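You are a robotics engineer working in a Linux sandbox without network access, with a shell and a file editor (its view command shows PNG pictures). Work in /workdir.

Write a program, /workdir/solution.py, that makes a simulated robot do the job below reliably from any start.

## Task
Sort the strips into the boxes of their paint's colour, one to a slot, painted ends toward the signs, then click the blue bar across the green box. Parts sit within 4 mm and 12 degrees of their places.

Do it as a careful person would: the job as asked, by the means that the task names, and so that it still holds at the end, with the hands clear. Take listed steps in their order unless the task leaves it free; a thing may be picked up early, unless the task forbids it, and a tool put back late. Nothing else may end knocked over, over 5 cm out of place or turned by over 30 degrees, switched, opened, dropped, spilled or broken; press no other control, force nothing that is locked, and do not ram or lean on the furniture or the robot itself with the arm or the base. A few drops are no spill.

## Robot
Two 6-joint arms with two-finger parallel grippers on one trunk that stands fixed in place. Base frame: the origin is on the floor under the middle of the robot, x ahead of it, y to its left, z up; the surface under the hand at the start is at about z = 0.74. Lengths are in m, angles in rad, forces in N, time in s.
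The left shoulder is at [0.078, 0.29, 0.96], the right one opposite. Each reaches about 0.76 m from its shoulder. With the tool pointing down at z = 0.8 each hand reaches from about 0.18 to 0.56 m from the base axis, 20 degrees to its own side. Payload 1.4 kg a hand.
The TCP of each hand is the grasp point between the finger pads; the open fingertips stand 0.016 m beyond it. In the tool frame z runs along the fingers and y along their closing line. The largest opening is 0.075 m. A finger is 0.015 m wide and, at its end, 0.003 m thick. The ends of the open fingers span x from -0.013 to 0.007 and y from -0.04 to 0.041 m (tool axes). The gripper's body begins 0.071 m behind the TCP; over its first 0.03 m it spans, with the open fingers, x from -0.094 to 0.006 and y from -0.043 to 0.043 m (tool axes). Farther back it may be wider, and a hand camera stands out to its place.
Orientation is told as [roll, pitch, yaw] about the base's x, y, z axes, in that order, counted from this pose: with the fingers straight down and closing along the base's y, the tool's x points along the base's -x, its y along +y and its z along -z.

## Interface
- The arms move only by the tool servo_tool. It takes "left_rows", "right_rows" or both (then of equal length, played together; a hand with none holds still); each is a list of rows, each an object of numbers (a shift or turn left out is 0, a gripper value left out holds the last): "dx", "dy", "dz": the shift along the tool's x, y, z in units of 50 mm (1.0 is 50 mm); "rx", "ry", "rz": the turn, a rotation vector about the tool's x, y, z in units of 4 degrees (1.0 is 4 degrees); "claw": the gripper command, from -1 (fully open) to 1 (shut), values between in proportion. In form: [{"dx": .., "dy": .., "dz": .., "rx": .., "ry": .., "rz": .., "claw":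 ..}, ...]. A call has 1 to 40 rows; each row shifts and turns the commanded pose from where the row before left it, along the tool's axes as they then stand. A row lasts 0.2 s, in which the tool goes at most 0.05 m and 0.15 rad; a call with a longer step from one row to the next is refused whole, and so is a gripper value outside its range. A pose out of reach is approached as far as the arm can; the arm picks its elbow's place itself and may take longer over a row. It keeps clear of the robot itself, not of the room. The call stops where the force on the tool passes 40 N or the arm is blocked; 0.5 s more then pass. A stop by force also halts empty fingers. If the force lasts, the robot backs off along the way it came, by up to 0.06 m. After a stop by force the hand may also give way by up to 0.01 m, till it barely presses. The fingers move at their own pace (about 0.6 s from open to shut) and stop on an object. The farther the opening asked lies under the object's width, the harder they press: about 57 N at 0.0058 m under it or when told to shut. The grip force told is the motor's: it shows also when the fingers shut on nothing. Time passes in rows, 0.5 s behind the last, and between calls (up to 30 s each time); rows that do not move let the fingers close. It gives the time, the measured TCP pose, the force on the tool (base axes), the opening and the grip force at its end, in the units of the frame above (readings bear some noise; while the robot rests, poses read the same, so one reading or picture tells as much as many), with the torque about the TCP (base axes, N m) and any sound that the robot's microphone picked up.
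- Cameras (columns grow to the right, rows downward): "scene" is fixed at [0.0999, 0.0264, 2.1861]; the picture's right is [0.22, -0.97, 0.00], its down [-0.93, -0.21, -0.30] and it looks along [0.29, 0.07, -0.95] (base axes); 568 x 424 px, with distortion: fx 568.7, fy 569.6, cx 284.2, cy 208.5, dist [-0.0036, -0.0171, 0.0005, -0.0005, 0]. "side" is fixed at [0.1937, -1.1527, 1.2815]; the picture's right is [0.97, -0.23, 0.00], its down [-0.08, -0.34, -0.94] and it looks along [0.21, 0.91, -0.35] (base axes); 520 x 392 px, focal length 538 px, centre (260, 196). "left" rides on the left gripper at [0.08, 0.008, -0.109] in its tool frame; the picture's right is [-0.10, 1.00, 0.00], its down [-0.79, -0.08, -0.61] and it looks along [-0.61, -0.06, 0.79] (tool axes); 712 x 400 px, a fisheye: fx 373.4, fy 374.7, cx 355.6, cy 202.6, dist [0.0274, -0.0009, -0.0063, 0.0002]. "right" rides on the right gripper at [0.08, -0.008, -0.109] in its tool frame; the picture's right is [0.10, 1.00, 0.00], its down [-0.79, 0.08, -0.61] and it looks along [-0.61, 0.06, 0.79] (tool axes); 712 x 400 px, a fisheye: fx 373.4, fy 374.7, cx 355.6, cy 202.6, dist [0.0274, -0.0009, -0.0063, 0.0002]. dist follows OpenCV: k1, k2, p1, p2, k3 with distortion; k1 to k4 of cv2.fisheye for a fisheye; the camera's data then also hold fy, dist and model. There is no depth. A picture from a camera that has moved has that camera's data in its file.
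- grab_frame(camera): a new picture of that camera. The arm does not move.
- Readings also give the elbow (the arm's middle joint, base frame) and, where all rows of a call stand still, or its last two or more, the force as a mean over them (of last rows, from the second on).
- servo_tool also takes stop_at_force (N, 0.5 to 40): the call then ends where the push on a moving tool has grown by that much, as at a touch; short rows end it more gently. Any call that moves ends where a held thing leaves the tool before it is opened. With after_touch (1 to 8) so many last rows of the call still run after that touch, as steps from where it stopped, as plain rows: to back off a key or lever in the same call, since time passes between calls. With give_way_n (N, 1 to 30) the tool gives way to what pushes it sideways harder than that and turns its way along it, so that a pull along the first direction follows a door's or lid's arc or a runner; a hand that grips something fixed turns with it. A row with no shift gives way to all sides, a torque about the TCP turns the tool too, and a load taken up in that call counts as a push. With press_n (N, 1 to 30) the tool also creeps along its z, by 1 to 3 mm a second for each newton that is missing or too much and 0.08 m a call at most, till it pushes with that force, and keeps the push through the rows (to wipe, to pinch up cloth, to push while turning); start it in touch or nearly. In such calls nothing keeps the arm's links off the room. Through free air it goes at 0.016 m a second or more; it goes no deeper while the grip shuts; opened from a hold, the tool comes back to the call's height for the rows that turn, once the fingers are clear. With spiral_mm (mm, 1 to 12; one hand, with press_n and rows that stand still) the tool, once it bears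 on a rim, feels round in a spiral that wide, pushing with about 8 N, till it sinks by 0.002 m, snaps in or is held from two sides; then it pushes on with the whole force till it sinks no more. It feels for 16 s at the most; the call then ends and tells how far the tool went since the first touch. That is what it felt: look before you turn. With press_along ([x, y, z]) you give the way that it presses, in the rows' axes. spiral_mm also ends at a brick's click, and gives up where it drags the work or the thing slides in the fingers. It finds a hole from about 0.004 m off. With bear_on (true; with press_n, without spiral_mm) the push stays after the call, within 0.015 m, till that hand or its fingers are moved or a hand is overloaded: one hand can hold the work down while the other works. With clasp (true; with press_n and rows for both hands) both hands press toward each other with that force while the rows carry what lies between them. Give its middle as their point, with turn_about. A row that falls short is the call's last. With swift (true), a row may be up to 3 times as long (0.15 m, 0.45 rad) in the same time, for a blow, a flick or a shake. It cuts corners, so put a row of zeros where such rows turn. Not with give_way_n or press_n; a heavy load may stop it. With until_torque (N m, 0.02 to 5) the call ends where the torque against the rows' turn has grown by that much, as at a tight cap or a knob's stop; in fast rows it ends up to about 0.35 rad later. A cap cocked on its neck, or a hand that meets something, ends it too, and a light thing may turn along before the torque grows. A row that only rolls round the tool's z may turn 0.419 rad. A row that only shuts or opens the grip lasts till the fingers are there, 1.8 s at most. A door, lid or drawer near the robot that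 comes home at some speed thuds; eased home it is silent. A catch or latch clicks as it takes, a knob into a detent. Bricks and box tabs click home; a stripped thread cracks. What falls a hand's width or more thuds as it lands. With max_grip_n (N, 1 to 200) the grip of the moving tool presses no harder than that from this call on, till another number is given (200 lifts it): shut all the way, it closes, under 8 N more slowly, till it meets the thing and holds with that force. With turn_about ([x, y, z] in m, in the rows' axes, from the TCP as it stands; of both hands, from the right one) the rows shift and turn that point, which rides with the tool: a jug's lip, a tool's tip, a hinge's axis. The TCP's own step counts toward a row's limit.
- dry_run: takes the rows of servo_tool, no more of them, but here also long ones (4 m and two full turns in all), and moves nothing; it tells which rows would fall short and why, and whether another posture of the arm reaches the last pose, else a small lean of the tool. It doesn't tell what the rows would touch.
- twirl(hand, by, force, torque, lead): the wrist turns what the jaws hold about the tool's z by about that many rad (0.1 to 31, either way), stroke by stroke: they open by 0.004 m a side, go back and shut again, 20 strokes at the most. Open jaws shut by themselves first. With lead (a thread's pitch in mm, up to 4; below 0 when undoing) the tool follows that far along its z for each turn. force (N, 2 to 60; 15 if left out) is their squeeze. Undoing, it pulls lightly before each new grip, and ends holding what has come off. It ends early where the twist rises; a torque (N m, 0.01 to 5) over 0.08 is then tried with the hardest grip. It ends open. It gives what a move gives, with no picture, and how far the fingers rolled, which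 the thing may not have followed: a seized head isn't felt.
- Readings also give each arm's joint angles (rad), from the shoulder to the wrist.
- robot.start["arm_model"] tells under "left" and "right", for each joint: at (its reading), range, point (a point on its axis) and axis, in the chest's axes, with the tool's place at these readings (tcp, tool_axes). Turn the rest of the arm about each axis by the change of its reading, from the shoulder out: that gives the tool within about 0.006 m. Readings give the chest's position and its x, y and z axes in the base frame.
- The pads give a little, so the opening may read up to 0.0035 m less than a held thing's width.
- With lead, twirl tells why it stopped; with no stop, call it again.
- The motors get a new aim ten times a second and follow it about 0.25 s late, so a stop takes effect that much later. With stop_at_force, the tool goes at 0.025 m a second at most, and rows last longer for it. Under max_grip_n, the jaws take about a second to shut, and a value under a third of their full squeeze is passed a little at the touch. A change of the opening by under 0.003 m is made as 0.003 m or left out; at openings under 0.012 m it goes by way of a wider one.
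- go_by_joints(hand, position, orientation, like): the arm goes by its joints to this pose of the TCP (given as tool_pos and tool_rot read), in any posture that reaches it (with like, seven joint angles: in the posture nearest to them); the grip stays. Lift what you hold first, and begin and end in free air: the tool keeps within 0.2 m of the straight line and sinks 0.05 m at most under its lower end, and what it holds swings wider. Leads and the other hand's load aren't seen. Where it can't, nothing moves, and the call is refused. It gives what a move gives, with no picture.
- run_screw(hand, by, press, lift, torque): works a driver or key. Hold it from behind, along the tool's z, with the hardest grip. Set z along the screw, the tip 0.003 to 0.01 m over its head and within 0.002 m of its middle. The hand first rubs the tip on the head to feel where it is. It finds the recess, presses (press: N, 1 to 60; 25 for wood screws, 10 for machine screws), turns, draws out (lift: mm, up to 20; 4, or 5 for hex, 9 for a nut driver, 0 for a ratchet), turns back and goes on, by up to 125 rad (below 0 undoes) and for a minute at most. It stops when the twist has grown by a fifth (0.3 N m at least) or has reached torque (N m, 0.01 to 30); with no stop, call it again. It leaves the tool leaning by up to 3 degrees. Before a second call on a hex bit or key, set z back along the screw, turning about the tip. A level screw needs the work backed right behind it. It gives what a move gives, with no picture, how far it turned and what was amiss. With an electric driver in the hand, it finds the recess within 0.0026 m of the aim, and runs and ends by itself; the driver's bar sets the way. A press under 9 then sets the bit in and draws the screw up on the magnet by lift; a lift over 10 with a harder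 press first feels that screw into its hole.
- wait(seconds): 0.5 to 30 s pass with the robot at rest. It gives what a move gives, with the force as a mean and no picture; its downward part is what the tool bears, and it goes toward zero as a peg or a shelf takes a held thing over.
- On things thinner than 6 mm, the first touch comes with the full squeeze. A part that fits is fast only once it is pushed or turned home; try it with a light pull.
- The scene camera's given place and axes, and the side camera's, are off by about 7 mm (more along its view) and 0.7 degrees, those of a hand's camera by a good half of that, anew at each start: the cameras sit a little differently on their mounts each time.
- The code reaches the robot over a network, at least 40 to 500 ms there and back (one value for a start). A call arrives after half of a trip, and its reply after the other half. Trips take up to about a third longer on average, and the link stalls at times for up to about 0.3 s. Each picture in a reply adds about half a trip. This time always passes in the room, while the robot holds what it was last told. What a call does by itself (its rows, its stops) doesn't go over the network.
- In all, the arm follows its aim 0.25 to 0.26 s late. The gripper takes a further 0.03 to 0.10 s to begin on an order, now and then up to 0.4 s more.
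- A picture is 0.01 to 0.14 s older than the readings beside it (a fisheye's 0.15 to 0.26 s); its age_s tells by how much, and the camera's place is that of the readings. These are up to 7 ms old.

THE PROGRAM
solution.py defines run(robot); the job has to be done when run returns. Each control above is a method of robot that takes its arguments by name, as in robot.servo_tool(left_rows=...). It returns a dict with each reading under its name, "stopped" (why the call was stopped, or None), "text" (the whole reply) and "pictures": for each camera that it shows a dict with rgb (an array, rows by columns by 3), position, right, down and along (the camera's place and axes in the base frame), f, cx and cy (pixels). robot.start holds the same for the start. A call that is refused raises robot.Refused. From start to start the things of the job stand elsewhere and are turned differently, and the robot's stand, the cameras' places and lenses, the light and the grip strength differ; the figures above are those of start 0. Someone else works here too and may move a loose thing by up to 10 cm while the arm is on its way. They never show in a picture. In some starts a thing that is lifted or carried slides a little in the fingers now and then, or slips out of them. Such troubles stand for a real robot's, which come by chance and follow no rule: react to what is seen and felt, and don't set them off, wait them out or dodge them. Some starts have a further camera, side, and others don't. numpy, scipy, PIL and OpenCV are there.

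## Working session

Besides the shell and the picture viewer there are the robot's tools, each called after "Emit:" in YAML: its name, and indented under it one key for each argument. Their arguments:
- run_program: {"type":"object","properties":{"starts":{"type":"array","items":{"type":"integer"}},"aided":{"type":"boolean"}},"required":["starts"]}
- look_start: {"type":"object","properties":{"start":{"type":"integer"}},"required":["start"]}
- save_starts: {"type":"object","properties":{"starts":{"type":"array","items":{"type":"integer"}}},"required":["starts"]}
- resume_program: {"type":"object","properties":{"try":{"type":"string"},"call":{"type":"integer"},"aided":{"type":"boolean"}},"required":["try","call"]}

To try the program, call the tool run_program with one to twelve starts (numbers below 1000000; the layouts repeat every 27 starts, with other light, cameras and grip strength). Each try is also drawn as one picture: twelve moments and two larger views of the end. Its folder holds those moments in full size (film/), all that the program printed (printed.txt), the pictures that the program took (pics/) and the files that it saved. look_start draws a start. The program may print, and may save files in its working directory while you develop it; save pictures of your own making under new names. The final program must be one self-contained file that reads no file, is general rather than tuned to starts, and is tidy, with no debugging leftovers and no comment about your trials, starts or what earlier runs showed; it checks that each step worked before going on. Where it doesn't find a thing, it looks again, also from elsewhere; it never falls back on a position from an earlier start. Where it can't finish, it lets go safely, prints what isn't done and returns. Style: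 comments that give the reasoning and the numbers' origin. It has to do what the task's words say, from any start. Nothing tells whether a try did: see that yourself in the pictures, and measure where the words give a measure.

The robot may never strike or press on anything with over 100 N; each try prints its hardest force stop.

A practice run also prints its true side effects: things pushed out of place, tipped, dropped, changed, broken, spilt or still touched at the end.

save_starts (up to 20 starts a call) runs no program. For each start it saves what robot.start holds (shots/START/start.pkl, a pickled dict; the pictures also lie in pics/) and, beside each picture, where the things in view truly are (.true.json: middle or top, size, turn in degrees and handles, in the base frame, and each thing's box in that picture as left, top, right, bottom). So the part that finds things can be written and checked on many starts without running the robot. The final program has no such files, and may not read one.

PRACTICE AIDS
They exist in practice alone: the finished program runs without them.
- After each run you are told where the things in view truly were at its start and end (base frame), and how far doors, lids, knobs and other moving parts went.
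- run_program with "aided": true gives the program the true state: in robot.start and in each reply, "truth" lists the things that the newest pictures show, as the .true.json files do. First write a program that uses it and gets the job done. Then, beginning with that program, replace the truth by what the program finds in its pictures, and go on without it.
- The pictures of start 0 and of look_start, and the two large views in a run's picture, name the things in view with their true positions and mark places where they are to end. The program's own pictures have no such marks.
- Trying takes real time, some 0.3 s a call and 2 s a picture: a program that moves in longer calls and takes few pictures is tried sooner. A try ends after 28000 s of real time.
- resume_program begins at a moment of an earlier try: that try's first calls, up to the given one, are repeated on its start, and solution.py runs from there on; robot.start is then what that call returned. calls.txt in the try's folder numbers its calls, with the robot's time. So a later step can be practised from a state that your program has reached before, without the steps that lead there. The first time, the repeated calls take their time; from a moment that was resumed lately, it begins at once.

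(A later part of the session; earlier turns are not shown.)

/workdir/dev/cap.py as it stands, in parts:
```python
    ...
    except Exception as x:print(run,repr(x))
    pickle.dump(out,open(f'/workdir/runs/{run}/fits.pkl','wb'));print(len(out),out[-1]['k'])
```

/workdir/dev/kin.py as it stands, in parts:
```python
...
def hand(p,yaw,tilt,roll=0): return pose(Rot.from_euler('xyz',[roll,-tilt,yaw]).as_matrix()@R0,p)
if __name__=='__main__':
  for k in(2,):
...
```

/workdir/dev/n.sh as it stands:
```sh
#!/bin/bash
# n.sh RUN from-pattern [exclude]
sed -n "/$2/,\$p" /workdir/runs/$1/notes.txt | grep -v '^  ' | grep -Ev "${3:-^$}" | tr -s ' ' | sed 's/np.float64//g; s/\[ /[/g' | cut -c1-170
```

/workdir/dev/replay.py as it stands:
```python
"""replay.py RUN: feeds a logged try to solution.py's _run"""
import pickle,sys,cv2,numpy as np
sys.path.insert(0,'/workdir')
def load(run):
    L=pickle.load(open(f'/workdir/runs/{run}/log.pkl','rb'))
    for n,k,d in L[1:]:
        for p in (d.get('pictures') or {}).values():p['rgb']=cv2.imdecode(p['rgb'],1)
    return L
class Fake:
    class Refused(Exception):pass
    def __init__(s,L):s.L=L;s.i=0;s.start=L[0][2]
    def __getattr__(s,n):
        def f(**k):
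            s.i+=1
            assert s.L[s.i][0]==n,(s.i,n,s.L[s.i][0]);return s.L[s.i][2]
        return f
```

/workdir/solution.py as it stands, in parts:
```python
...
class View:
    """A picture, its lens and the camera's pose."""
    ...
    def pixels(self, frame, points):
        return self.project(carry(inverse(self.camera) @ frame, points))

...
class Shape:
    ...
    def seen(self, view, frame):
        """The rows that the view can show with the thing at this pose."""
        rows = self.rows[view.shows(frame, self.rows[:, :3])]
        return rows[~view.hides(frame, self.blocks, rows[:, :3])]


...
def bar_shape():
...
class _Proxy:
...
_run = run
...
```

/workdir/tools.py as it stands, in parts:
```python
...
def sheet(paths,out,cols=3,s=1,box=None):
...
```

```bash
cd /workdir; for s in 0 3; do echo == $s; dev/n.sh 014_start$s 'place plan' '\] (boxes|flat|press|TEXT)' ; done
```

```text
== 0
[16 73] place plan left 40 22 0 0.51
[17 77] spot [717. 284. 740.] 40.0 0.64
[18 82] spot [706. 318. 740.] 44.0 0.34
[18 82] bar 0.74 [-10.39 2.73 0.03 -0.01 -2.93 -20.19] [696.63 312.75 756.03]
[18 82] plan ((-14.826473731017524), ('left', 45, 33, -4, 0, 16, (0.05)))
[19 88] bar 0.98 [-13.83 -3.15 1.03 -0.01 -18.63 -5.54] [688.63 301.03 757.07]
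[19 88] at 20.0 [13.48 3.4 0.54 13.87 3.67 1.15]
[20 89] bar 0.96 [-10.57 1.7 3.58 0. -23.36 2.61] [679.69 295.15 760.64]
[20 89] at 20.0 [9.03 1.33 5.92 9.1 1.2 6.01]
[21 91] bar 0.97 [-2.91 -0.35 -0.12 0. -23.09 -3.68] [677.78 292.91 760.52]
[21 91] at 20.0 [2.8 0.44 1.33 2.88 0.37 1.46]
[22 92] at 0 [2.08 2.29 2.53 1.88 2.1 2.84]
[23 94] at 0 [4.31 3.3 1.1 3.83 2.88 1.81]
[24 95] at 0 [2.06 2.81 1.6 1.85 2.61 1.92]
[25 96] at 0 [2.27 2.39 1.48 2.08 2.33 1.77]
[25 98] shut 21.2 27.5
[26 105] bar 0.7 [-1.03 1.43 -4.64 75.71 1.28 8.46] [550.96 299.48 843.77]
[26 105] free place [304.32 24.59] -90.0 0.74
[26 117] stands [3.75 -4.34 3.09 -15.16 -21.74 -10.75] [-1.5 0.9 0.7]
[27 125] bar 0.86 [6.67 -0.14 5.76 0. -35.05 -2.84] [299.77 14.17 761.76]
[27 125] at 20.0 [7.54 0.73 4.84 6.95 0.39 6.41]
[28 127] bar 0.81 [-0.47 -0.44 -1.82 0. -41.15 0.3 ] [299.34 14.64 759.94]
[28 127] at 0 [1.06 0.02 1.55 0.88 0.15 1.08]
[28 129] shut 21.1 26.7
[29 136] bar 0.66 [3.86 -0.04 -2.45 12.83 -10.85 -1.24] [503.8 52.39 811.48]
[29 136] off [2.54 -3.23 25.5 2.38 -3.58 33.71] [-1.5 0.8 0.3]
[30 138] bar 0.71 [3. -0.17 -0.87 0.29 1.42 -0.47] [508.07 54.83 806.24]
[30 138] off [1.74 0.8 20.67 1.59 0.56 28.45] [-1.6 0.4 1.1]
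[31 148] bar 0.7 [3.38 0.01 2.81 9.73 -45.17 -0.62] [508.8 45.68 782.3 ]
[31 148] off [10.88 1.84 -7.59 10.11 1.5 10.15] [1.6 0.8 3.4]
[32 159] bar 0.74 [8.69 -0.14 2.58 -14.62 -40.59 -1.23] [508.64 36.3 778.32]
[32 159] off [19.7 2.62 -12.72 18.7 0.68 7.43] [-3.3 2.6 2.1]
[33 172] bar 0.64 [0.13 0.06 2.55 -11.99 -52.23 -0.45] [506.52 41.98 774.56]
[33 172] off [15.14 -0.45 -17.85 13.71 -0.96 6.3 ] [0.3 -0.4 8.1]
[34 176] bar 0.75 [0.14 0.15 -0.09 20.42 -14.69 0.84] [505.75 57.45 813.47]
[34 176] off [-1.48 -0.45 26.46 -1.74 -1.5 36.72] [-1. 1. -1.8]
[35 178] bar 0.77 [0.49 0. 0.09 18.09 -7.64 0.16] [505.74 56.44 807.53]
[35 178] off [-0.02 -1.38 20.38 -0.32 -1.73 31.6 ] [-4.5 1.2 -0.3]
[36 185] bar 0.64 [-0.77 0.15 1.07 12.15 -10.74 3.3 ] [506.49 53.97 780.54]
[36 185] off [0.89 0.09 -1.49 0.88 0.61 0.79] [0.2 0.9 6.2]
[36 192] SOUND heard snap
== 3
[16 74] place plan left 40 36 0 0.37
[17 79] spot [690. 188. 740.] 86.0 0.32
[18 84] spot [694. 216. 740.] 84.0 0.47
[18 84] bar 0.19 [4.28 11.44 -0.02 0. -0.71 -68.46] [683.07 221.45 755.98]
[19 89] spot [780. -298. 740.] 78.0 0.23
[20 98] spot [742. -360. 740.] 88.0 0.27
[20 98] bar 0.18 [-14.45 2.63 0.01 0. 0.73 -19.48] [738.87 -374.35 756.01]
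[21 102] spot [810. -208. 740.] 46.0 0.15
[22 105] spot [787. -117. 740.] 64.0 0.35
[22 105] bar 0.17 [0. -14.02 -0. -0. -0.13 -11.45] [799.6 -123.15 756. ]
[23 108] spot [753. -316. 740.] 80.0 0.21
[24 112] spot [739. -363. 740.] 88.0 0.27
[24 112] bar 0.31 [-16.89 9.48 -0.01 0. -2.31 -11.18] [728.94 -379.55 755.99]
[25 116] spot [690. 188. 740.] 86.0 0.33
[26 121] spot [697. 213. 740.] 84.0 0.46
[26 121] bar 0.76 [4.01 6.16 0.05 -0.01 3.55 60.73] [691.29 217.64 756.05]
[26 121] plan (-29.75, ('left', 30, 20, 26, 0, 36, (0.06)))
[27 128] bar 0.98 [-7.21 0.39 -0.66 -0.01 -18.42 -0.94] [692. 224.82 755.39]
[27 128] at 20.0 [7.23 1.92 0.86 7.49 2.09 0.12]
[28 130] bar 0.95 [7.03 0.48 -2.54 -0.01 -5.66 4.23] [692.16 217.78 752.86]
[28 130] at 0 [7.86 2.22 3.2 7.99 2.1 3.57]
[29 132] bar 0.91 [1.65 0.5 0.84 -0. -7.71 -3.43] [692.6 216.1 753.7]
[29 132] at 0 [2.54 5.15 2.53 2.51 4.82 2.61]
[30 133] bar 0.96 [-0.13 0.41 -0.81 -0.01 -7.22 -3.31] [693.01 216.22 752.89]
[30 133] at 0 [0.24 2.73 2.62 0.2 2.89 2.52]
[31 135] bar 0.93 [0.19 -0.98 -1.98 -0.01 -9.03 0.67] [692.02 216.07 750.91]
[31 135] at 0 [0.46 1.23 0.3 0.41 1.21 0.45]
[32 137] bar 0.94 [-0.21 2.14 2.2 -0. -7.58 -0.44] [694.17 216.19 753.11]
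[32 139] shut 25.8 54.4
[33 147] bar 0.63 [-0.26 0.01 -0.7 87.92 10.15 -5.11] [564.07 227.39 844.36]
[33 147] free place [310.66 -141.19] -90.0 0.84
[33 158] stands [2.83 1.11 3.64 6.81 -16.83 -1.41] [-1.5 3.1 1.1]
[34 167] bar 1.0 [0.37 1.81 5.77 0. -21.76 -4.49] [313.59 -144.39 761.77]
[34 167] at 20.0 [0.23 2.14 4.54 0.63 2.06 5.09]
[35 169] bar 0.93 [-0.07 0.49 -1.3 0.01 -23.52 2.16] [314.08 -144.32 760.48]
[35 169] at 0 [0.86 0.77 0.57 0.85 0.58 0.56]
[35 171] shut 21.2 21.3
[36 179] bar 0.97 [4.64 -0.62 -1.97 -1.83 -7.75 -9.03] [509.44 -54.91 813.17]
[36 179] off [6.56 -2.95 26.18 6.42 -5.48 33.2 ] [1.3 0.4 0.2]
[37 181] bar 0.98 [0. 0.05 0.07 -5.95 -1.41 0.52] [514.31 -45.18 806.82]
[37 181] off [-2.4 0.75 20.11 -2.54 0.13 27.68] [4. -2.2 -1.3]
[38 188] bar 0.79 [0.02 0.04 -0.39 5.52 3.57 0.19] [515.57 -52.91 786.67]
[38 188] off [4.96 2.03 4.4 4.94 3.34 6.95] [-3.7 2.4 6.2]
[39 194] bar 0.79 [-0.01 0.01 -0.2 9.97 0.89 0.29] [515.07 -52.87 786.48]
[39 194] off [4.58 2.52 4.14 4.56 1.49 6.76] [0.5 0.3 11. ]
[40 199] bar 0.84 [-0.23 -0.04 0.13 -4.92 1.84 -0.15] [516.06 -52.26 787.2 ]
[40 199] off [4.69 2.83 4.44 4.67 2.62 6.95] [0.7 0.2 6.5]
[41 204] bar 0.83 [-0.23 0.13 0. 7.93 3.22 0.47] [516.03 -52.88 787.16]
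[41 204] off [4.43 2.83 4.46 4.42 2.96 7.06] [0.3 0.8 6.8]
[42 211] bar 0.89 [0.3 -0.19 0.01 -2.28 1.32 -1.37] [512.76 -47.25 814.27]
[42 211] off [-0.48 -1.37 27.24 -0.6 -1.47 34.39] [-0.3 -0.4 -1.3]
[43 213] bar 0.91 [0.26 0.06 0.05 -3.34 -2.55 0.84] [514.34 -46.29 807.48]
[43 213] off [-1.13 0.31 19.2 -1.38 0.03 29.13] [4.2 -2.3 -1.8]
[44 220] bar 0.8 [-0.53 0.07 -0.04 2.59 -1.08 0.19] [515.59 -53.54 786.37]
[44 220] off [4.51 2.85 4.46 4.49 3.41 6.92] [1.7 2.7 8.5]
[45 228] bar 0.79 [-0.93 0.12 0.49 7.05 3.14 0.27] [511.94 -53.17 781.52]
[45 228] off [3.31 0.24 -1.72 3.27 -0.74 1.87] [2.3 0.4 8.7]
[45 240] SOUND heard snap
```

```bash
cd /workdir; for s in 5 10 19; do echo == $s; dev/n.sh 014_start$s 'place plan' '\] (boxes|flat|press|TEXT)' | head -32; done
```

```text
== 5
[16 69] place plan left 40 22 0 0.65
[17 74] spot [720. 479. 740.] 118.0 0.34
[18 79] spot [739. 660. 740.] 118.0 0.0
[18 79] bar 0.0 [0. 0. 0. 0. 0. 0.] [739. 660. 756.]
[19 83] spot [792. 47. 740.] 64.0 0.22
[20 88] spot [802. 63. 740.] 64.0 0.34
[20 88] bar 0.17 [-0. 4.81 -0.01 0.01 1.45 38.15] [797.68 65.11 755.99]
[21 92] spot [807. -1. 740.] 92.0 0.2
[22 102] spot [823. -42. 740.] 96.0 0.35
[22 102] bar 0.15 [0.02 6.17 -0.01 0.01 1.47 46.21] [816.86 -42.63 755.99]
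[23 105] spot [786. 47. 740.] 68.0 0.2
[24 114] spot [844. 147. 740.] 64.0 0.34
[24 114] bar 0.18 [20.36 8.52 -0.01 0.01 -0.46 21.9 ] [845.27 169.04 755.99]
[25 119] spot [720. 479. 740.] 118.0 0.34
[26 124] spot [646. 546. 740.] 34.0 0.0
[26 124] bar 0.08 [-0.01 -2.75 0. -0. -0.04 31.24] [647.53 543.71 756. ]
[27 132] spot [747. 371. 740.] 44.0 0.28
[28 141] spot [772. 171. 740.] 70.0 0.11
[28 141] bar 0.06 [-0.05 4.08 -0. -0. -1.01 -59.39] [768.15 172.35 756. ]
[29 145] spot [804. 140. 740.] 70.0 0.22
[30 149] spot [805. 45. 740.] 62.0 0.31
[30 149] bar 0.2 [0.02 6.92 -0.01 0. 0.79 24.71] [798.9 48.26 755.99]
[31 152] spot [786. 149. 740.] 76.0 0.23
[32 155] spot [844. 123. 740.] 64.0 0.3
[32 155] bar 0.2 [24.45 5.66 -0.01 0. -0.17 -29.47] [849.63 147.45 755.99]
[32 155] TROUBLE Trouble('the bar is not found')
[33 160] spot [720. 479. 740.] 118.0 0.34
[34 164] spot [763. 669. 740.] 128.0 0.0
[34 164] bar 0.0 [0. 0. 0. 0. 0. 0.] [763. 669. 756.]
[35 169] spot [798. 53. 740.] 66.0 0.23
[36 173] spot [832. 117. 740.] 64.0 0.33
[36 173] bar 0.16 [-0.02 8.58 -0.01 0.01 0.43 49.68] [824.28 120.75 755.99]
== 10
[16 71] place plan right 40 36 0 0.18
[17 76] spot [684. 11. 740.] 92.0 0.52
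[18 82] spot [688. 69. 740.] 108.0 0.07
[18 82] bar 0.46 [-0.03 -11.64 0.01 -0.01 -2.21 -252.23] [699.08 72.57 756.01]
[19 86] spot [873. -343. 740.] 86.0 0.24
[20 94] spot [880. -300. 740.] 86.0 0.35
[20 94] bar 0.18 [0.02 6.45 -0.01 0.01 1.54 34.01] [873.57 -299.53 755.99]
[21 98] spot [921. -166. 740.] 44.0 0.21
[22 102] spot [916. -99. 740.] 56.0 0.46
[22 102] bar 0.24 [-15.9 2.5 -0.01 0. 2.4 47.18] [905.03 -110.78 755.99]
[23 105] spot [702. -25. 740.] 100.0 0.3
[24 108] spot [691. 69. 740.] 44.0 0.22
[24 108] bar 0.21 [1.16 1.83 0. -0. 0.01 -18.33] [690.57 71.12 756. ]
[25 113] spot [684. 11. 740.] 92.0 0.53
[26 117] spot [691. 57. 740.] 108.0 0.07
[26 117] bar 0.51 [0. -9.09 0.01 -0.01 -2.73 -258.33] [699.65 59.81 756.01]
[27 126] spot [867. -301. 740.] 88.0 0.22
[28 131] spot [880. -297. 740.] 86.0 0.35
[28 131] bar 0.26 [-20.9 5.72 -0.01 0.01 -0.18 40.29] [872.84 -317.45 755.99]
[29 135] spot [864. -301. 740.] 86.0 0.21
[30 139] spot [880. -273. 740.] 86.0 0.35
[30 139] bar 0.17 [0.02 7.25 -0.01 0.01 1.28 42.65] [872.77 -272.47 755.99]
[31 143] spot [867. -202. 740.] 86.0 0.21
[32 147] spot [880. -261. 740.] 86.0 0.35
[32 147] bar 0.21 [0.04 7.62 -0.01 0.01 -0.12 6.83] [872.4 -260.43 755.99]
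[32 147] TROUBLE Trouble('the bar is not found')
[33 151] spot [684. 11. 740.] 92.0 0.53
[34 157] spot [694. 48. 740.] 108.0 0.07
[34 157] bar 0.43 [0.01 -6.56 0.01 -0.01 -2.69 -256.5 ] [700.23 50.03 756.01]
[35 161] spot [870. -352. 740.] 84.0 0.24
[36 169] spot [883. -219. 740.] 86.0 0.35
[36 169] bar 0.15 [0. 9.37 -0.01 0.01 0.26 42.28] [873.65 -218.34 755.99]
== 19
[16 84] place plan left 40 36 0 0.29
[17 90] spot [651. 29. 740.] 98.0 0.55
[18 97] spot [670. 27. 740.] 96.0 0.35
[18 97] bar 0.83 [9.62 3.26 0.03 -0.02 3.9 41.15] [665.75 36.22 756.03]
[18 97] plan ((-147.6469195286589), ('left', 88, 39, 12, 0, -1, (0.02)))
[19 106] bar 0.29 [0.51 16.71 -4.96 -0. -9.06 16.58] [682.36 38.15 751.07]
[19 106] TROUBLE Moved('the bar is not where it was')
[20 114] spot [681. -28. 740.] 98.0 0.47
[21 120] spot [877. -75. 740.] 56.0 0.22
[21 120] bar 0.14 [-0.01 7.03 -0.01 0. 0.71 51.5 ] [871.17 -71.08 755.99]
[22 131] spot [876. -94. 740.] 52.0 0.22
[23 141] spot [862. -51. 740.] 62.0 0.38
[23 141] bar 0.16 [-0. 24.77 -0.01 0. 0.06 4.63] [840.13 -39.37 755.99]
[24 147] spot [837. -154. 740.] 50.0 0.21
[25 150] spot [835. -282. 740.] 88.0 0.35
[25 150] bar 0.19 [-19.48 1.23 -0. 0. 0.88 97.49] [833.09 -301.42 756. ]
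[26 154] spot [822. -238. 740.] 82.0 0.21
[27 158] spot [829. -264. 740.] 88.0 0.33
[27 158] bar 0.12 [0.1 9.29 -0. 0. 0.44 24.45] [819.72 -263.58 756. ]
[28 164] spot [681. -28. 740.] 98.0 0.47
[29 170] spot [841. -129. 740.] 58.0 0.24
[29 170] bar 0.16 [0.02 4.82 -0.01 0. 1.1 24.42] [836.92 -126.43 755.99]
[30 176] spot [843. -76. 740.] 60.0 0.24
[31 181] spot [880. -21. 740.] 60.0 0.4
[31 181] bar 0.14 [-0.14 8.99 -0. 0. 0.19 12.64] [872.14 -16.63 756. ]
[32 186] spot [825. -253. 740.] 88.0 0.21
[33 192] spot [829. -237. 740.] 88.0 0.32
[33 192] bar 0.1 [0.03 7.84 -0. 0. -1.08 -67.4 ] [821.16 -236.7 756. ]
[34 196] spot [819. -94. 740.] 66.0 0.21
[35 201] spot [877. -33. 740.] 60.0 0.4
[35 201] bar 0.15 [0.01 25.65 -0.01 0. 0.29 20.91] [854.79 -20.17 755.99]
[35 201] TROUBLE Trouble('the bar is not found')
```

```bash
cd /workdir; cat dev/show.py; cat dev/har.py; python dev/show.py 014_start5 17,18,19,20 2 1; cp v/a.png v/a5.png; python dev/show.py 014_start10 17,18,23,24 2 1; cp v/a.png v/a10.png; python dev/show.py 014_start19 17,18,19,20 2 1; cp v/a.png v/a19.png
```

```text
import sys;sys.path+=['/workdir','/workdir/dev']
from replay import *;from tools import sheet
run=sys.argv[1];L=load(run);P=[d for n,k,d in L[1:] if d.get('pictures')]
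idx=[int(x) for x in sys.argv[2].split(',')];cols=int(sys.argv[3]) if len(sys.argv)>3 else 3;s=float(sys.argv[4]) if len(sys.argv)>4 else 1
box=[int(x) for x in sys.argv[5].split(',')] if len(sys.argv)>5 else None
ims=[]
for i in idx:
    im=(255*(list(P[i-1]['pictures'].values())[0]['rgb'][...,::-1]/255.)**.75).astype(np.uint8)
    if box:im=im[box[1]:box[3],box[0]:box[2]]
    im=cv2.resize(im,None,fx=s,fy=s,interpolation=cv2.INTER_CUBIC if s>=1 else cv2.INTER_AREA);cv2.putText(im,str(i),(4,20),0,.7,(255,0,255),2);ims.append(im)
sheet(ims,'/workdir/v/a.png',cols,1)
"""pictures of a logged try with calibrated arms"""
import sys,re;sys.path+=['/workdir','/workdir/dev']
from replay import *
import solution as S
from solution import *
def notes(run):
    N={}
    for l in open(f'/workdir/runs/{run}/notes.txt'):
        m=re.match(r'\[(\d+) \d+\] (.*)',l)
        if m:N.setdefault(int(m[1]),[]).append(m[2])
    return N
def nums(s):return np.array([float(x) for x in re.findall(r'-?\d+\.?\d*(?:e-?\d+)?',s)])
class One:
    def __init__(s,d):s.d=d
    def grab_frame(s,**k):return s.d
def pictures(run):
    L=load(run);N=notes(run);f=Fake(L);arms={n:Arm(f,n) for n in('left','right')}
    for l in sum(N.values(),[]):
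        if l.startswith('mount'):
            a=arms[l.split()[1]];a.mount=inverse(from_step(nums(l)[1:7]/1000))@a.mount
        if l.startswith('joints'):
            v=nums(l)/1000;arms['left'].offsets=v[:6];arms['right'].offsets=v[6:12]
    k=0
    for n,kw,d in L[1:]:
        if n=='grab_frame':
            k+=1
            if kw['camera'] in arms:
                a=arms[kw['camera']];a.robot=One(d);yield k,a,a.look,N.get(k,[]),d
        elif n!='dry_run':
            for a in arms.values():
                if a.name+'_rows' in kw:
                    if kw[a.name+'_rows'][0].get('claw',1)<.5 and a.opening<.003:a.released=a.tool
                    a.read(d)
```

View /workdir/v/a5.png

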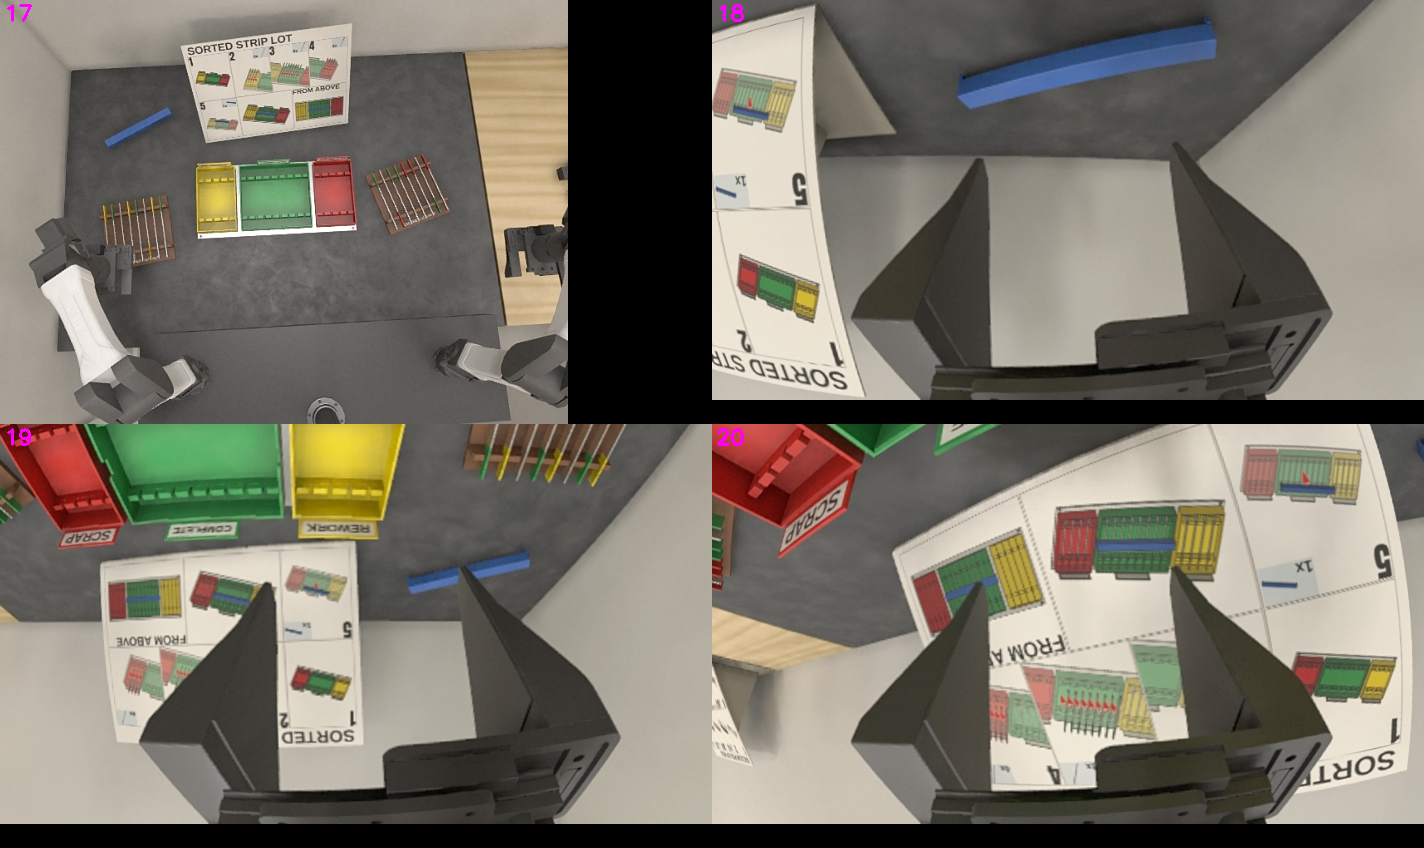

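View /workdir/v/a10.png

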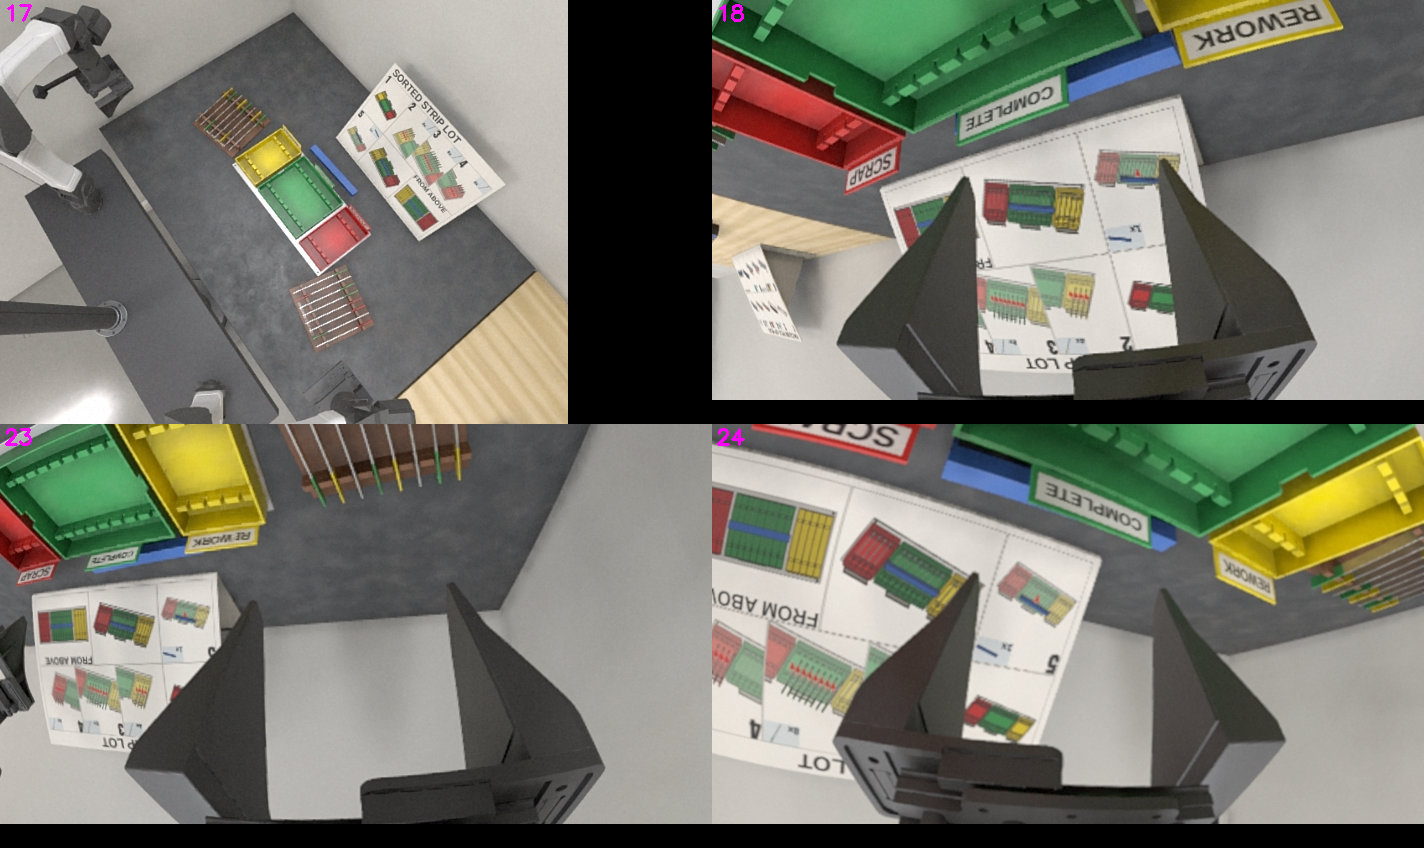

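View /workdir/v/a19.png

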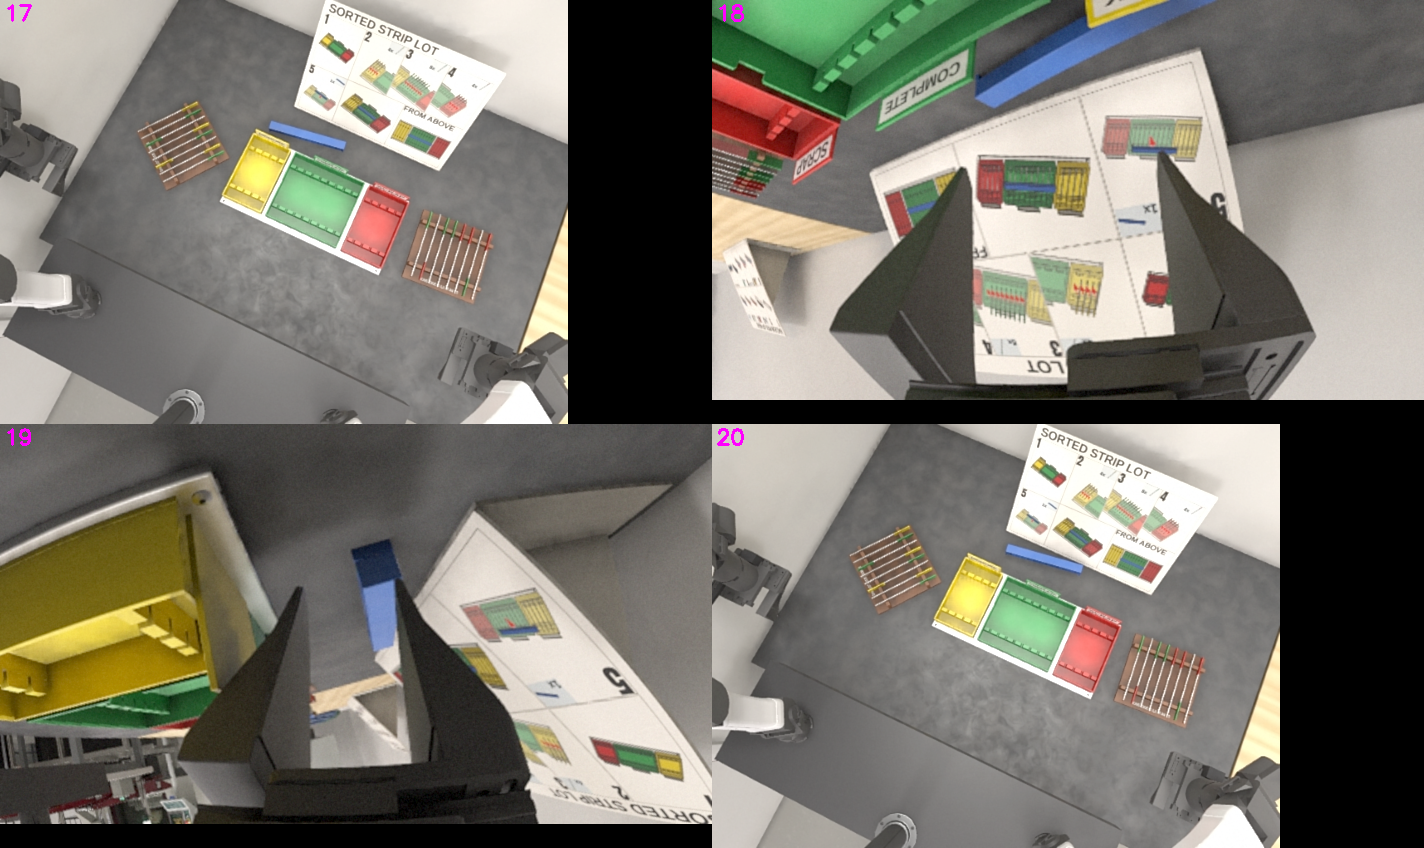

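```bash
cd /workdir; dev/n.sh 014_start23 'place plan' '\] (boxes|flat|press|TEXT)' | head -70; grep -c TROUBLE runs/014_start23/notes.txt;  grep -E 'TROUBLE|SOUND' runs/014_start23/notes.txt; grep -B2 -A2 STOP runs/014_start10/notes.txt | cut -c1-200
```

```text
[16 69] place plan right 40 36 -12 0.04
[17 74] spot [774. 137. 740.] 88.0 0.43
[18 80] spot [757. 177. 740.] 90.0 0.04
[18 80] bar 0.24 [-4.01 -17.09 0. 0. -0.07 1.37] [774.09 172.99 756. ]
[19 84] spot [744. -631. 740.] 90.0 0.0
[20 88] spot [759. 170. 740.] 90.0 0.02
[21 91] spot [942. -256. 740.] 90.0 0.09
[22 95] spot [774. 137. 740.] 88.0 0.43
[23 101] spot [757. 177. 740.] 90.0 0.04
[23 101] bar 0.62 [-2.88 7.22 0.02 -0.01 -4.17 3.89] [749.78 174.12 756.02]
[23 101] plan (-47.625, ('left', 45, 20, 42, 0, 17, (0.11)))
[24 108] bar 0.94 [-0.69 0.34 1.37 0. -1.55 -7.76] [750.12 174.82 757.39]
[24 108] at 20.0 [0.61 0.79 0.61 0.47 0.91 0.23]
[25 110] bar 0.91 [2.93 0.26 -0.59 0.02 -0.95 -0.46] [750.37 171.89 756.81]
[25 110] at 0 [4.45 0.45 0.64 4.38 0.35 0.45]
[26 111] bar 0.88 [0.3 -0.2 0.2 0.02 -1.16 -0.81] [750.17 171.59 757.01]
[26 111] at 0 [0.7 0.09 0.22 0.68 0.26 0.19]
[27 115] bar 0.88 [0.13 -0.13 -0.37 0.02 0.71 0.95] [750.03 171.45 756.64]
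[27 117] shut 26.1 55.3
[28 124] bar 0.81 [0.67 0.94 -1.46 -21.23 -1.09 -13.67] [611.85 187.62 841.27]
[28 124] free place [398.82 -111.11] -45.0 0.27
[28 138] stands [-0.48 2.5 1.28 25.54 -3.68 1.17] [0.1 2. -0.5]
[29 156] bar 0.85 [-6.06 9.26 -0.42 -0.02 4.87 -4.02] [402.5 -98.18 755.58]
[29 156] at 20.0 [6.43 9.53 0.32 6.34 9.38 0.44]
[30 157] bar 0.99 [-1.94 -1.44 0.84 -0. 10.39 -0.59] [400.12 -97.81 756.41]
[30 157] at 20.0 [3.27 1.48 0.4 3.05 1.48 0.09]
[31 159] bar 0.87 [0.25 0.29 -1.15 0.02 9.56 -0.92] [400.5 -97.78 755.26]
[31 159] at 0 [0.06 1.43 0.18 0.2 1.54 0.02]
[32 160] bar 0.9 [1.32 0.1 -0.49 -0. 7.96 -1.38] [401.5 -98.65 754.78]
[32 160] at 0 [0.9 1.67 0.63 0.79 1.46 0.47]
[33 161] bar 0.79 [-1.6 0.07 0.56 0.02 9.65 2.65] [400.42 -97.46 755.33]
[33 161] at 0 [1.66 1.04 1.8 1.61 0.92 1.74]
[33 163] shut 21.5 22.0
[34 175] bar 0.96 [4.95 0.46 -2.07 -1.07 -11.34 8.67] [618.48 -42.28 812.97]
[34 175] off [6.93 0.71 25.66 6.68 4.01 35.12] [-0.1 -0.5 0.6]
[35 176] bar 0.95 [-0.09 -0.13 -0.11 -0.75 1.58 -1.51] [621.05 -51.25 805.58]
[35 176] off [-2.34 -0.35 19.22 -2.53 -0.8 28.13] [-5.3 -1.1 -0.8]
[36 183] bar 0.88 [-0.7 -0.02 -0.09 -5.47 4.33 0.48] [621.52 -47.04 783.7 ]
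[36 183] off [1.85 -1.45 3.39 1.85 -0.92 4.3 ] [2.4 1.7 6.3]
[37 199] bar 0.98 [0.63 -0.02 -1.02 -2.22 25.8 -1.97] [621.49 -50.39 812.33]
[37 199] off [-1.01 0.69 28.08 -1.04 -1.1 31.15] [1.6 1.5 -1.3]
[38 202] bar 0.98 [-0.08 0.06 0.13 -2.36 -0.75 0.51] [621.36 -51.09 808.57]
[38 202] off [-2.09 -0.01 21.26 -2.25 -0.39 29.49] [-3.5 -0.8 -0.9]
[39 211] bar 0.86 [-0.89 -0.22 -0.08 -8.66 4.1 -1.45] [623.62 -45.97 784.28]
[39 211] off [2.65 -2.76 3.72 2.65 -3.34 4.77] [-6.2 -4.4 9.6]
[40 215] bar 0.86 [-0.03 0.04 -0.2 -8.47 4.47 0.17] [622.73 -45.79 783.42]
[40 215] off [2.66 -2.65 3.63 2.66 -2.96 4.54] [0.7 -1.3 9.9]
[41 219] bar 0.85 [-0.04 -0.04 -0.29 -10.27 7.2 -0.55] [623.27 -46.77 784.88]
[41 219] off [2.67 -2.73 3.7 2.66 -2.76 4.63] [-3.6 -1.2 6.5]
[42 223] bar 0.85 [-0.07 -0.04 -0.58 -10.69 15.46 -0.69] [622.75 -45.57 784.79]
[42 223] off [2.71 -2.7 3.7 2.71 -2.21 4.47] [2. 0.1 8. ]
[43 241] bar 0.93 [0.57 0.31 -1.05 -3.62 30.84 3.06] [621. -47.36 813.41]
[43 241] off [2.08 -0.3 30.01 2.07 -0.33 32.58] [2.9 0.6 -1.4]
[44 243] bar 0.91 [-0.17 -0.05 0.04 -1.78 0.38 -0.67] [620.23 -53.8 804.62]
[44 243] off [-4.44 1.22 17.91 -4.63 0.67 26.71] [6.7 2. -1.9]
[45 250] bar 0.82 [-0.57 -0.59 -1.14 -5.69 31.18 -6.47] [622.88 -43.72 784.38]
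[45 250] off [3.21 -3.07 4.08 3.2 -3.3 5.58] [0.7 -3. 6.4]
[46 254] bar 0.81 [0.1 0.1 -0.09 -2.49 0.8 0.62] [623.51 -44.69 785.29]
[46 254] off [3.31 -3.04 3.82 3.3 -2.86 5.42] [-0.5 0.5 7. ]
[47 258] bar 0.81 [-0.1 -0.06 -0.06 -4.22 2.48 -0.51] [623.1 -46.67 783.82]
[47 258] off [3.11 -2.52 3.73 3.11 -2.45 5.36] [-0.5 -0.8 7.8]
[48 264] bar 0.8 [-0.12 -0.12 -0.13 -0.39 5.51 -1.3 ] [624.51 -46.35 785.42]
[48 264] off [3.2 -2.78 3.86 3.19 -3.12 5.77] [-2.3 -0.5 7.5]
[48 269] TROUBLE Trouble('the bar does not snap in')
[48 270] free place [361.76 -139.4 ] 90.0 0.52
[48 287] stands [3.87 -0.4 -2.21 -0.38 -25.45 -2.47] [1.5 -0.9 -1.6]
[49 295] bar 1.0 [-4.31 -2.05 1.33 0. -6.72 7.34] [364.2 -139.84 757.33]
[49 295] at 20.0 [5.14 1.77 0.83 5.24 1.62 0.96]
[50 296] bar 0.93 [1.03 0.27 -1.36 0.01 -11.57 4.86] [363.93 -138.82 755.97]
[50 296] at 0 [0.89 0.82 2.32 0.82 0.81 2.22]
8
[48 269] TROUBLE Trouble('the bar does not snap in')
[64 398] TROUBLE Trouble('the bar does not snap in')
[81 520] TROUBLE Trouble('the bar does not snap in')
[96 632] TROUBLE Trouble('the bar does not snap in')
[116 763] TROUBLE Trouble('the bar does not snap in')
[133 877] TROUBLE Trouble('the bar does not snap in')
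[138 910] TROUBLE Trouble('the fingers do not line up')
[157 1042] TROUBLE Trouble('the bar does not snap in')
[85 405] bar 0.62 [  -0.    -11.27    0.01   -0.01   -2.57 -260.92] [698.72  69.48 756.01]
[85 405] plan (np.float64(-186.85633379402734), ('left', 30, 30, 30, 0, -7, np.float64(0.05)))
[85 412] STOP stopped in row 17 (left hand): the force on the tool passed its limit at 40 N (the readings are from after the stop); the commanded pose is now the measured one []
[85 412] TEXT ['stops so far: 1, the hardest at 40 N', 'stopped in row 17 (left hand): the force on the tool passed its limit at 40 N (the readings are from after the stop); the commanded pose is now 
[85 412] TROUBLE Trouble('the left arm was stopped')
```

```bash
cd /workdir; python dev/show.py 014_start0 28,29,30,31,32,33,35,36 2 1
```

```text
(no output)
```

View /workdir/v/a.png

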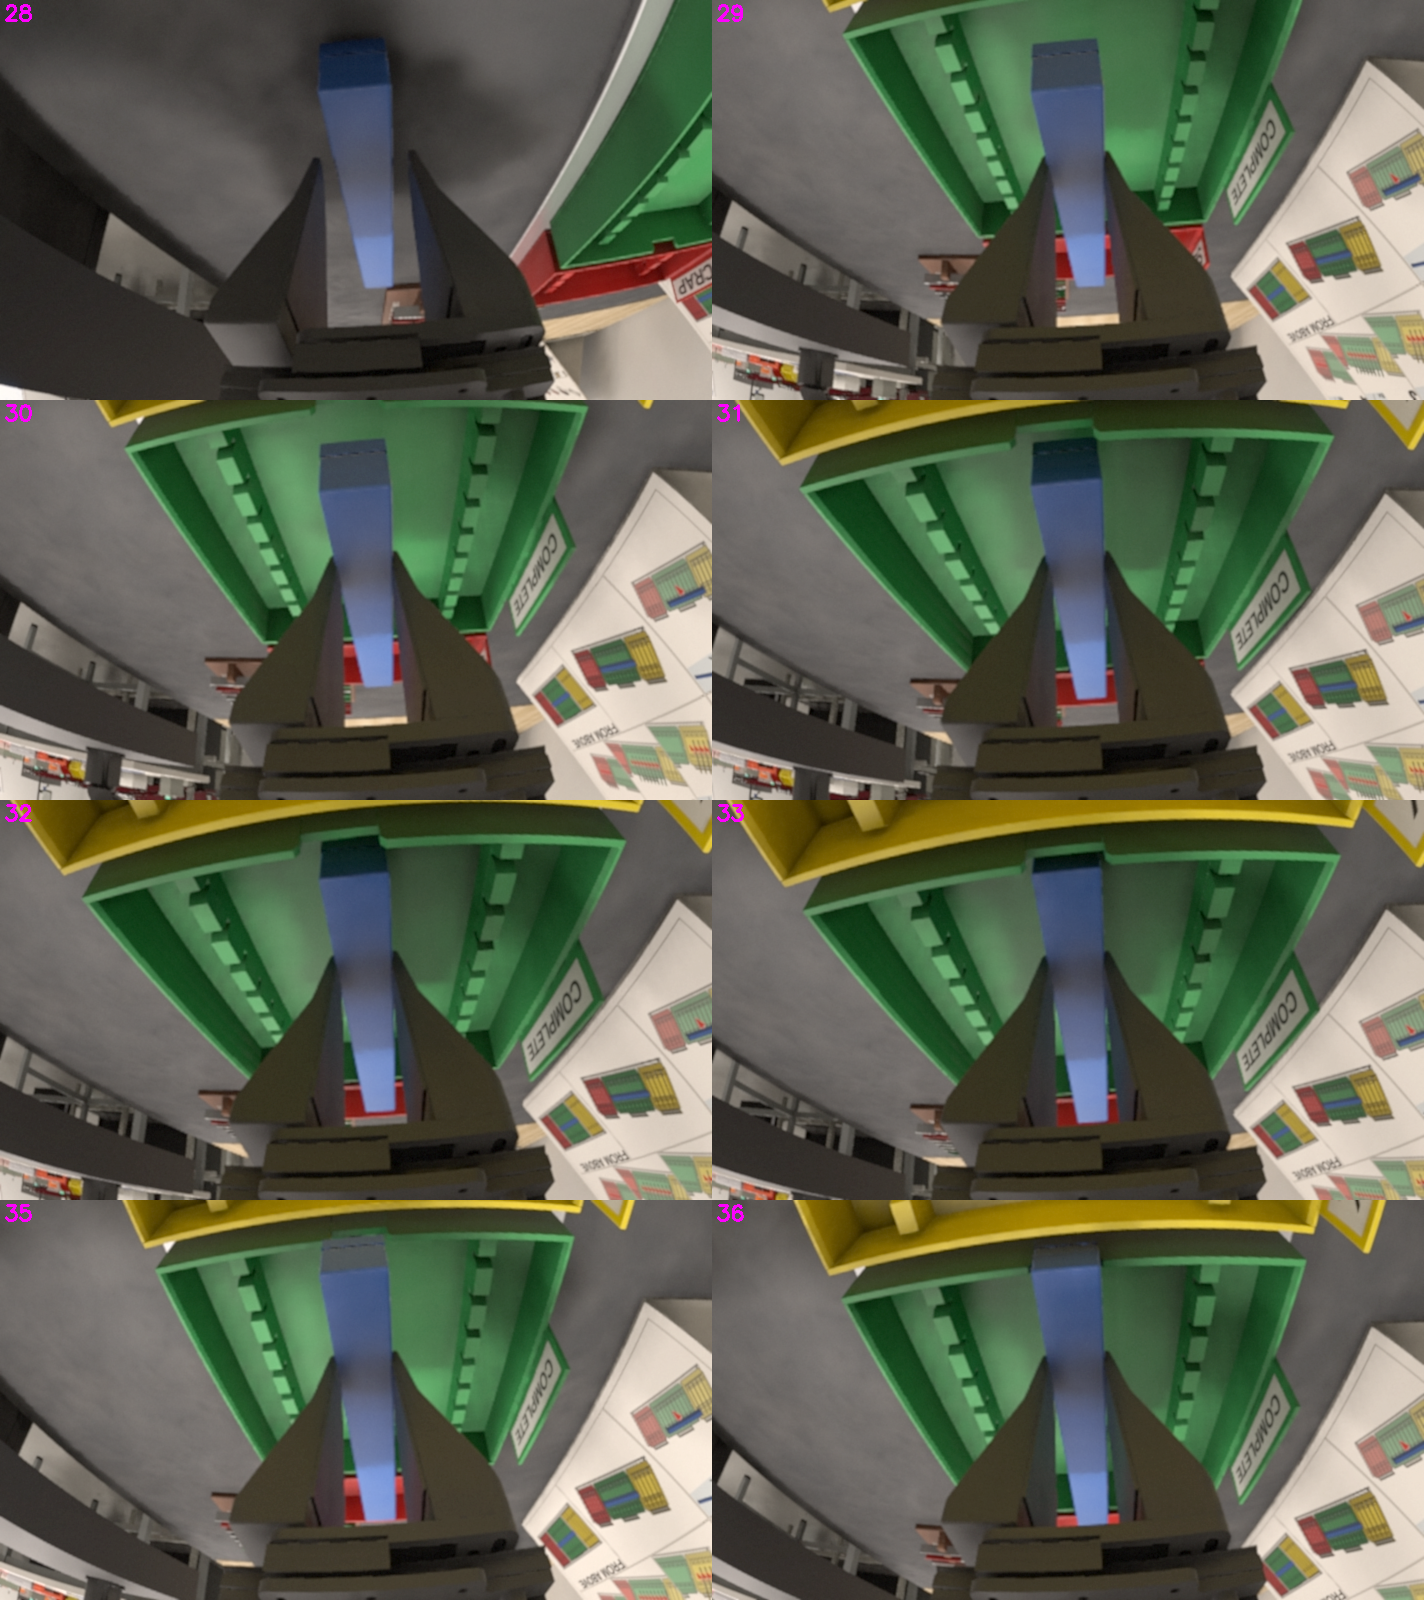

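```bash
cd /workdir; cat dev/replay.py; cat tools.py | head -60; ls dev | tr '\n' ' '; ls shots | wc -l; ls shots | tr '\n' ' '
```

```text
"""replay.py RUN: feeds a logged try to solution.py's _run"""
import pickle,sys,cv2,numpy as np
sys.path.insert(0,'/workdir')
def load(run):
    L=pickle.load(open(f'/workdir/runs/{run}/log.pkl','rb'))
    for n,k,d in L[1:]:
        for p in (d.get('pictures') or {}).values():p['rgb']=cv2.imdecode(p['rgb'],1)
    return L
class Fake:
    class Refused(Exception):pass
    def __init__(s,L):s.L=L;s.i=0;s.start=L[0][2]
    def __getattr__(s,n):
        def f(**k):
            s.i+=1
            assert s.L[s.i][0]==n,(s.i,n,s.L[s.i][0]);return s.L[s.i][2]
        return f
import cv2, numpy as np, pickle, json
def up(path, out, box=None, s=3):
    im=cv2.imread(path)
    if box: im=im[box[1]:box[3], box[0]:box[2]]
    cv2.imwrite(out, cv2.resize(im,None,fx=s,fy=s,interpolation=cv2.INTER_CUBIC))
def sheet(paths,out,cols=3,s=1,box=None):
    ims=[cv2.imread(p) if isinstance(p,str) else p for p in paths]
    if box: ims=[im[box[1]:box[3], box[0]:box[2]] for im in ims]
    ims=[cv2.resize(i,None,fx=s,fy=s,interpolation=cv2.INTER_CUBIC if s>=1 else cv2.INTER_AREA) for i in ims]
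    h=max(i.shape[0] for i in ims); w=max(i.shape[1] for i in ims)
    rows=(len(ims)+cols-1)//cols
    o=np.zeros((rows*h,cols*w,3),np.uint8)
    for k,i in enumerate(ims):
        o[k//cols*h:k//cols*h+i.shape[0],k%cols*w:k%cols*w+i.shape[1]]=i
    cv2.imwrite(out,o)
ba.py bar_views.pkl base0.py boxviews.pkl cap.py ev.pkl fing.pkl fing.py fing0.py fing2.py geo.py har.py kin.py lay.pkl lay.py lay2.py lay3.py lay4.pkl lay4.py n.sh obs.pkl obs.py obs2.py obs3.py p_fric.py p_ik.py rack.py rackviews.pkl replay.py show.py t1.py t10.py t11.py t12.py t13.py t14.py t15.py t16.py t17.py t18.py t19.py t2.py t20.py t21.py t22.py t23.py t3.py t4.py t5.py t6.py t7.py t8.py t9.py t_bar.py t_run.py track.pkl track2.pkl trk.py wrap.py 27
0 1 10 11 12 13 14 15 16 17 18 19 2 20 21 22 23 24 25 26 3 4 5 6 7 8 9 
```

```bash
cd /workdir; cp solution.py old/sol014.py; rm -rf old/src014; cp -r src old/src014
cat > dev/rp.py <<'E'
"""rp.py RUN SOLFILE: replays a try and stores its fits in runs/RUN/fits.pkl (for tries that did not log them)"""
import sys,importlib.util,os;sys.path+=['/workdir','/workdir/dev']
from replay import *
run,sol=sys.argv[1:3];stop=int(sys.argv[3]) if len(sys.argv)>3 else 10**6
sp=importlib.util.spec_from_file_location('S',sol);S=importlib.util.module_from_spec(sp);sp.loader.exec_module(S)
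L=load(run);F=[];f0=S.fit
def fit(view,shape,guess,doubt):
    if S._Proxy.npic>stop: raise KeyboardInterrupt
    r=f0(view,shape,guess,doubt);F.append(dict(pic=S._Proxy.npic,camera=view.camera,blind=np.packbits(view.blind),screens=view.screens,rows=len(shape.rows),guess=guess,doubt=doubt,frame=r[0],share=r[1]));return r
S.fit=fit
try:S._run(S._Proxy(Fake(L)))
except BaseException as e:print(repr(e))
pickle.dump(F,open(f'/workdir/runs/{run}/fits.pkl','wb'));print(len(F))
E
cat > dev/ov.py <<'E'
"""overlays of logged fits"""
import sys;sys.path+=['/workdir','/workdir/dev']
from replay import *;from tools import sheet
from solution import *
_C={}
def data(run):
    if run not in _C:
        L=load(run);_C[run]=([list(d['pictures'].values())[0] for n,k,d in L[1:] if d.get('pictures')],pickle.load(open(f'/workdir/runs/{run}/fits.pkl','rb')))
    return _C[run]
def view_of(run,f):
    v=View(data(run)[0][f['pic']-1],f['camera']);v.blind=np.unpackbits(f['blind'])[:v.blind.size].reshape(v.blind.shape)>0;v.screens=f['screens'];return v
def draw(v,items,box=None,s=2,label='',img=None):
    im=(255*(np.clip(v.rgb if img is None else img,0,255)[...,::-1]/255.)**.75).astype(np.uint8);box=box or (0,0,im.shape[1],im.shape[0])
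    im=cv2.resize(im[box[1]:box[3],box[0]:box[2]],None,fx=s,fy=s,interpolation=cv2.INTER_CUBIC)
    for shape,frame,col in items:
        for p in v.pixels(frame,shape.seen(v,frame)[:,:3]):
            q=((p-box[:2]+.5)*s-.5);cv2.circle(im,(int(round(q[0])),int(round(q[1]))),1,col,-1)
    cv2.putText(im,label,(4,18),0,.6,(255,0,255),2);return im
def bar_fits(run):return [f for f in data(run)[1] if f['rows']==len(bar_shape().rows)]
if __name__=='__main__':
    run=sys.argv[1];idx=[int(x) for x in sys.argv[2].split(',')];box=tuple(int(x) for x in sys.argv[4].split(',')) if len(sys.argv)>4 else None
    ims=[draw(view_of(run,f),[(bar_shape(),f['frame'],(0,255,255))],box,float(sys.argv[5]) if len(sys.argv)>5 else 2,f"{f['pic']} {f['share']:.2f}") for f in bar_fits(run) if f['pic'] in idx]
    sheet(ims,'/workdir/v/a.png',int(sys.argv[3]),1)
E
(python dev/rp.py 014_start0 old/sol014.py & python dev/rp.py 014_start3 old/sol014.py; wait; python dev/rp.py 014_start23 old/sol014.py 66 & python dev/rp.py 014_start19 old/sol014.py 21; wait) 2>&1 | tail; python dev/ov.py 014_start0 19,20,21,26,27,28,29,30 4 270,0,450,320 2
```

```text
133
144
KeyboardInterrupt()
113
KeyboardInterrupt()
181
```

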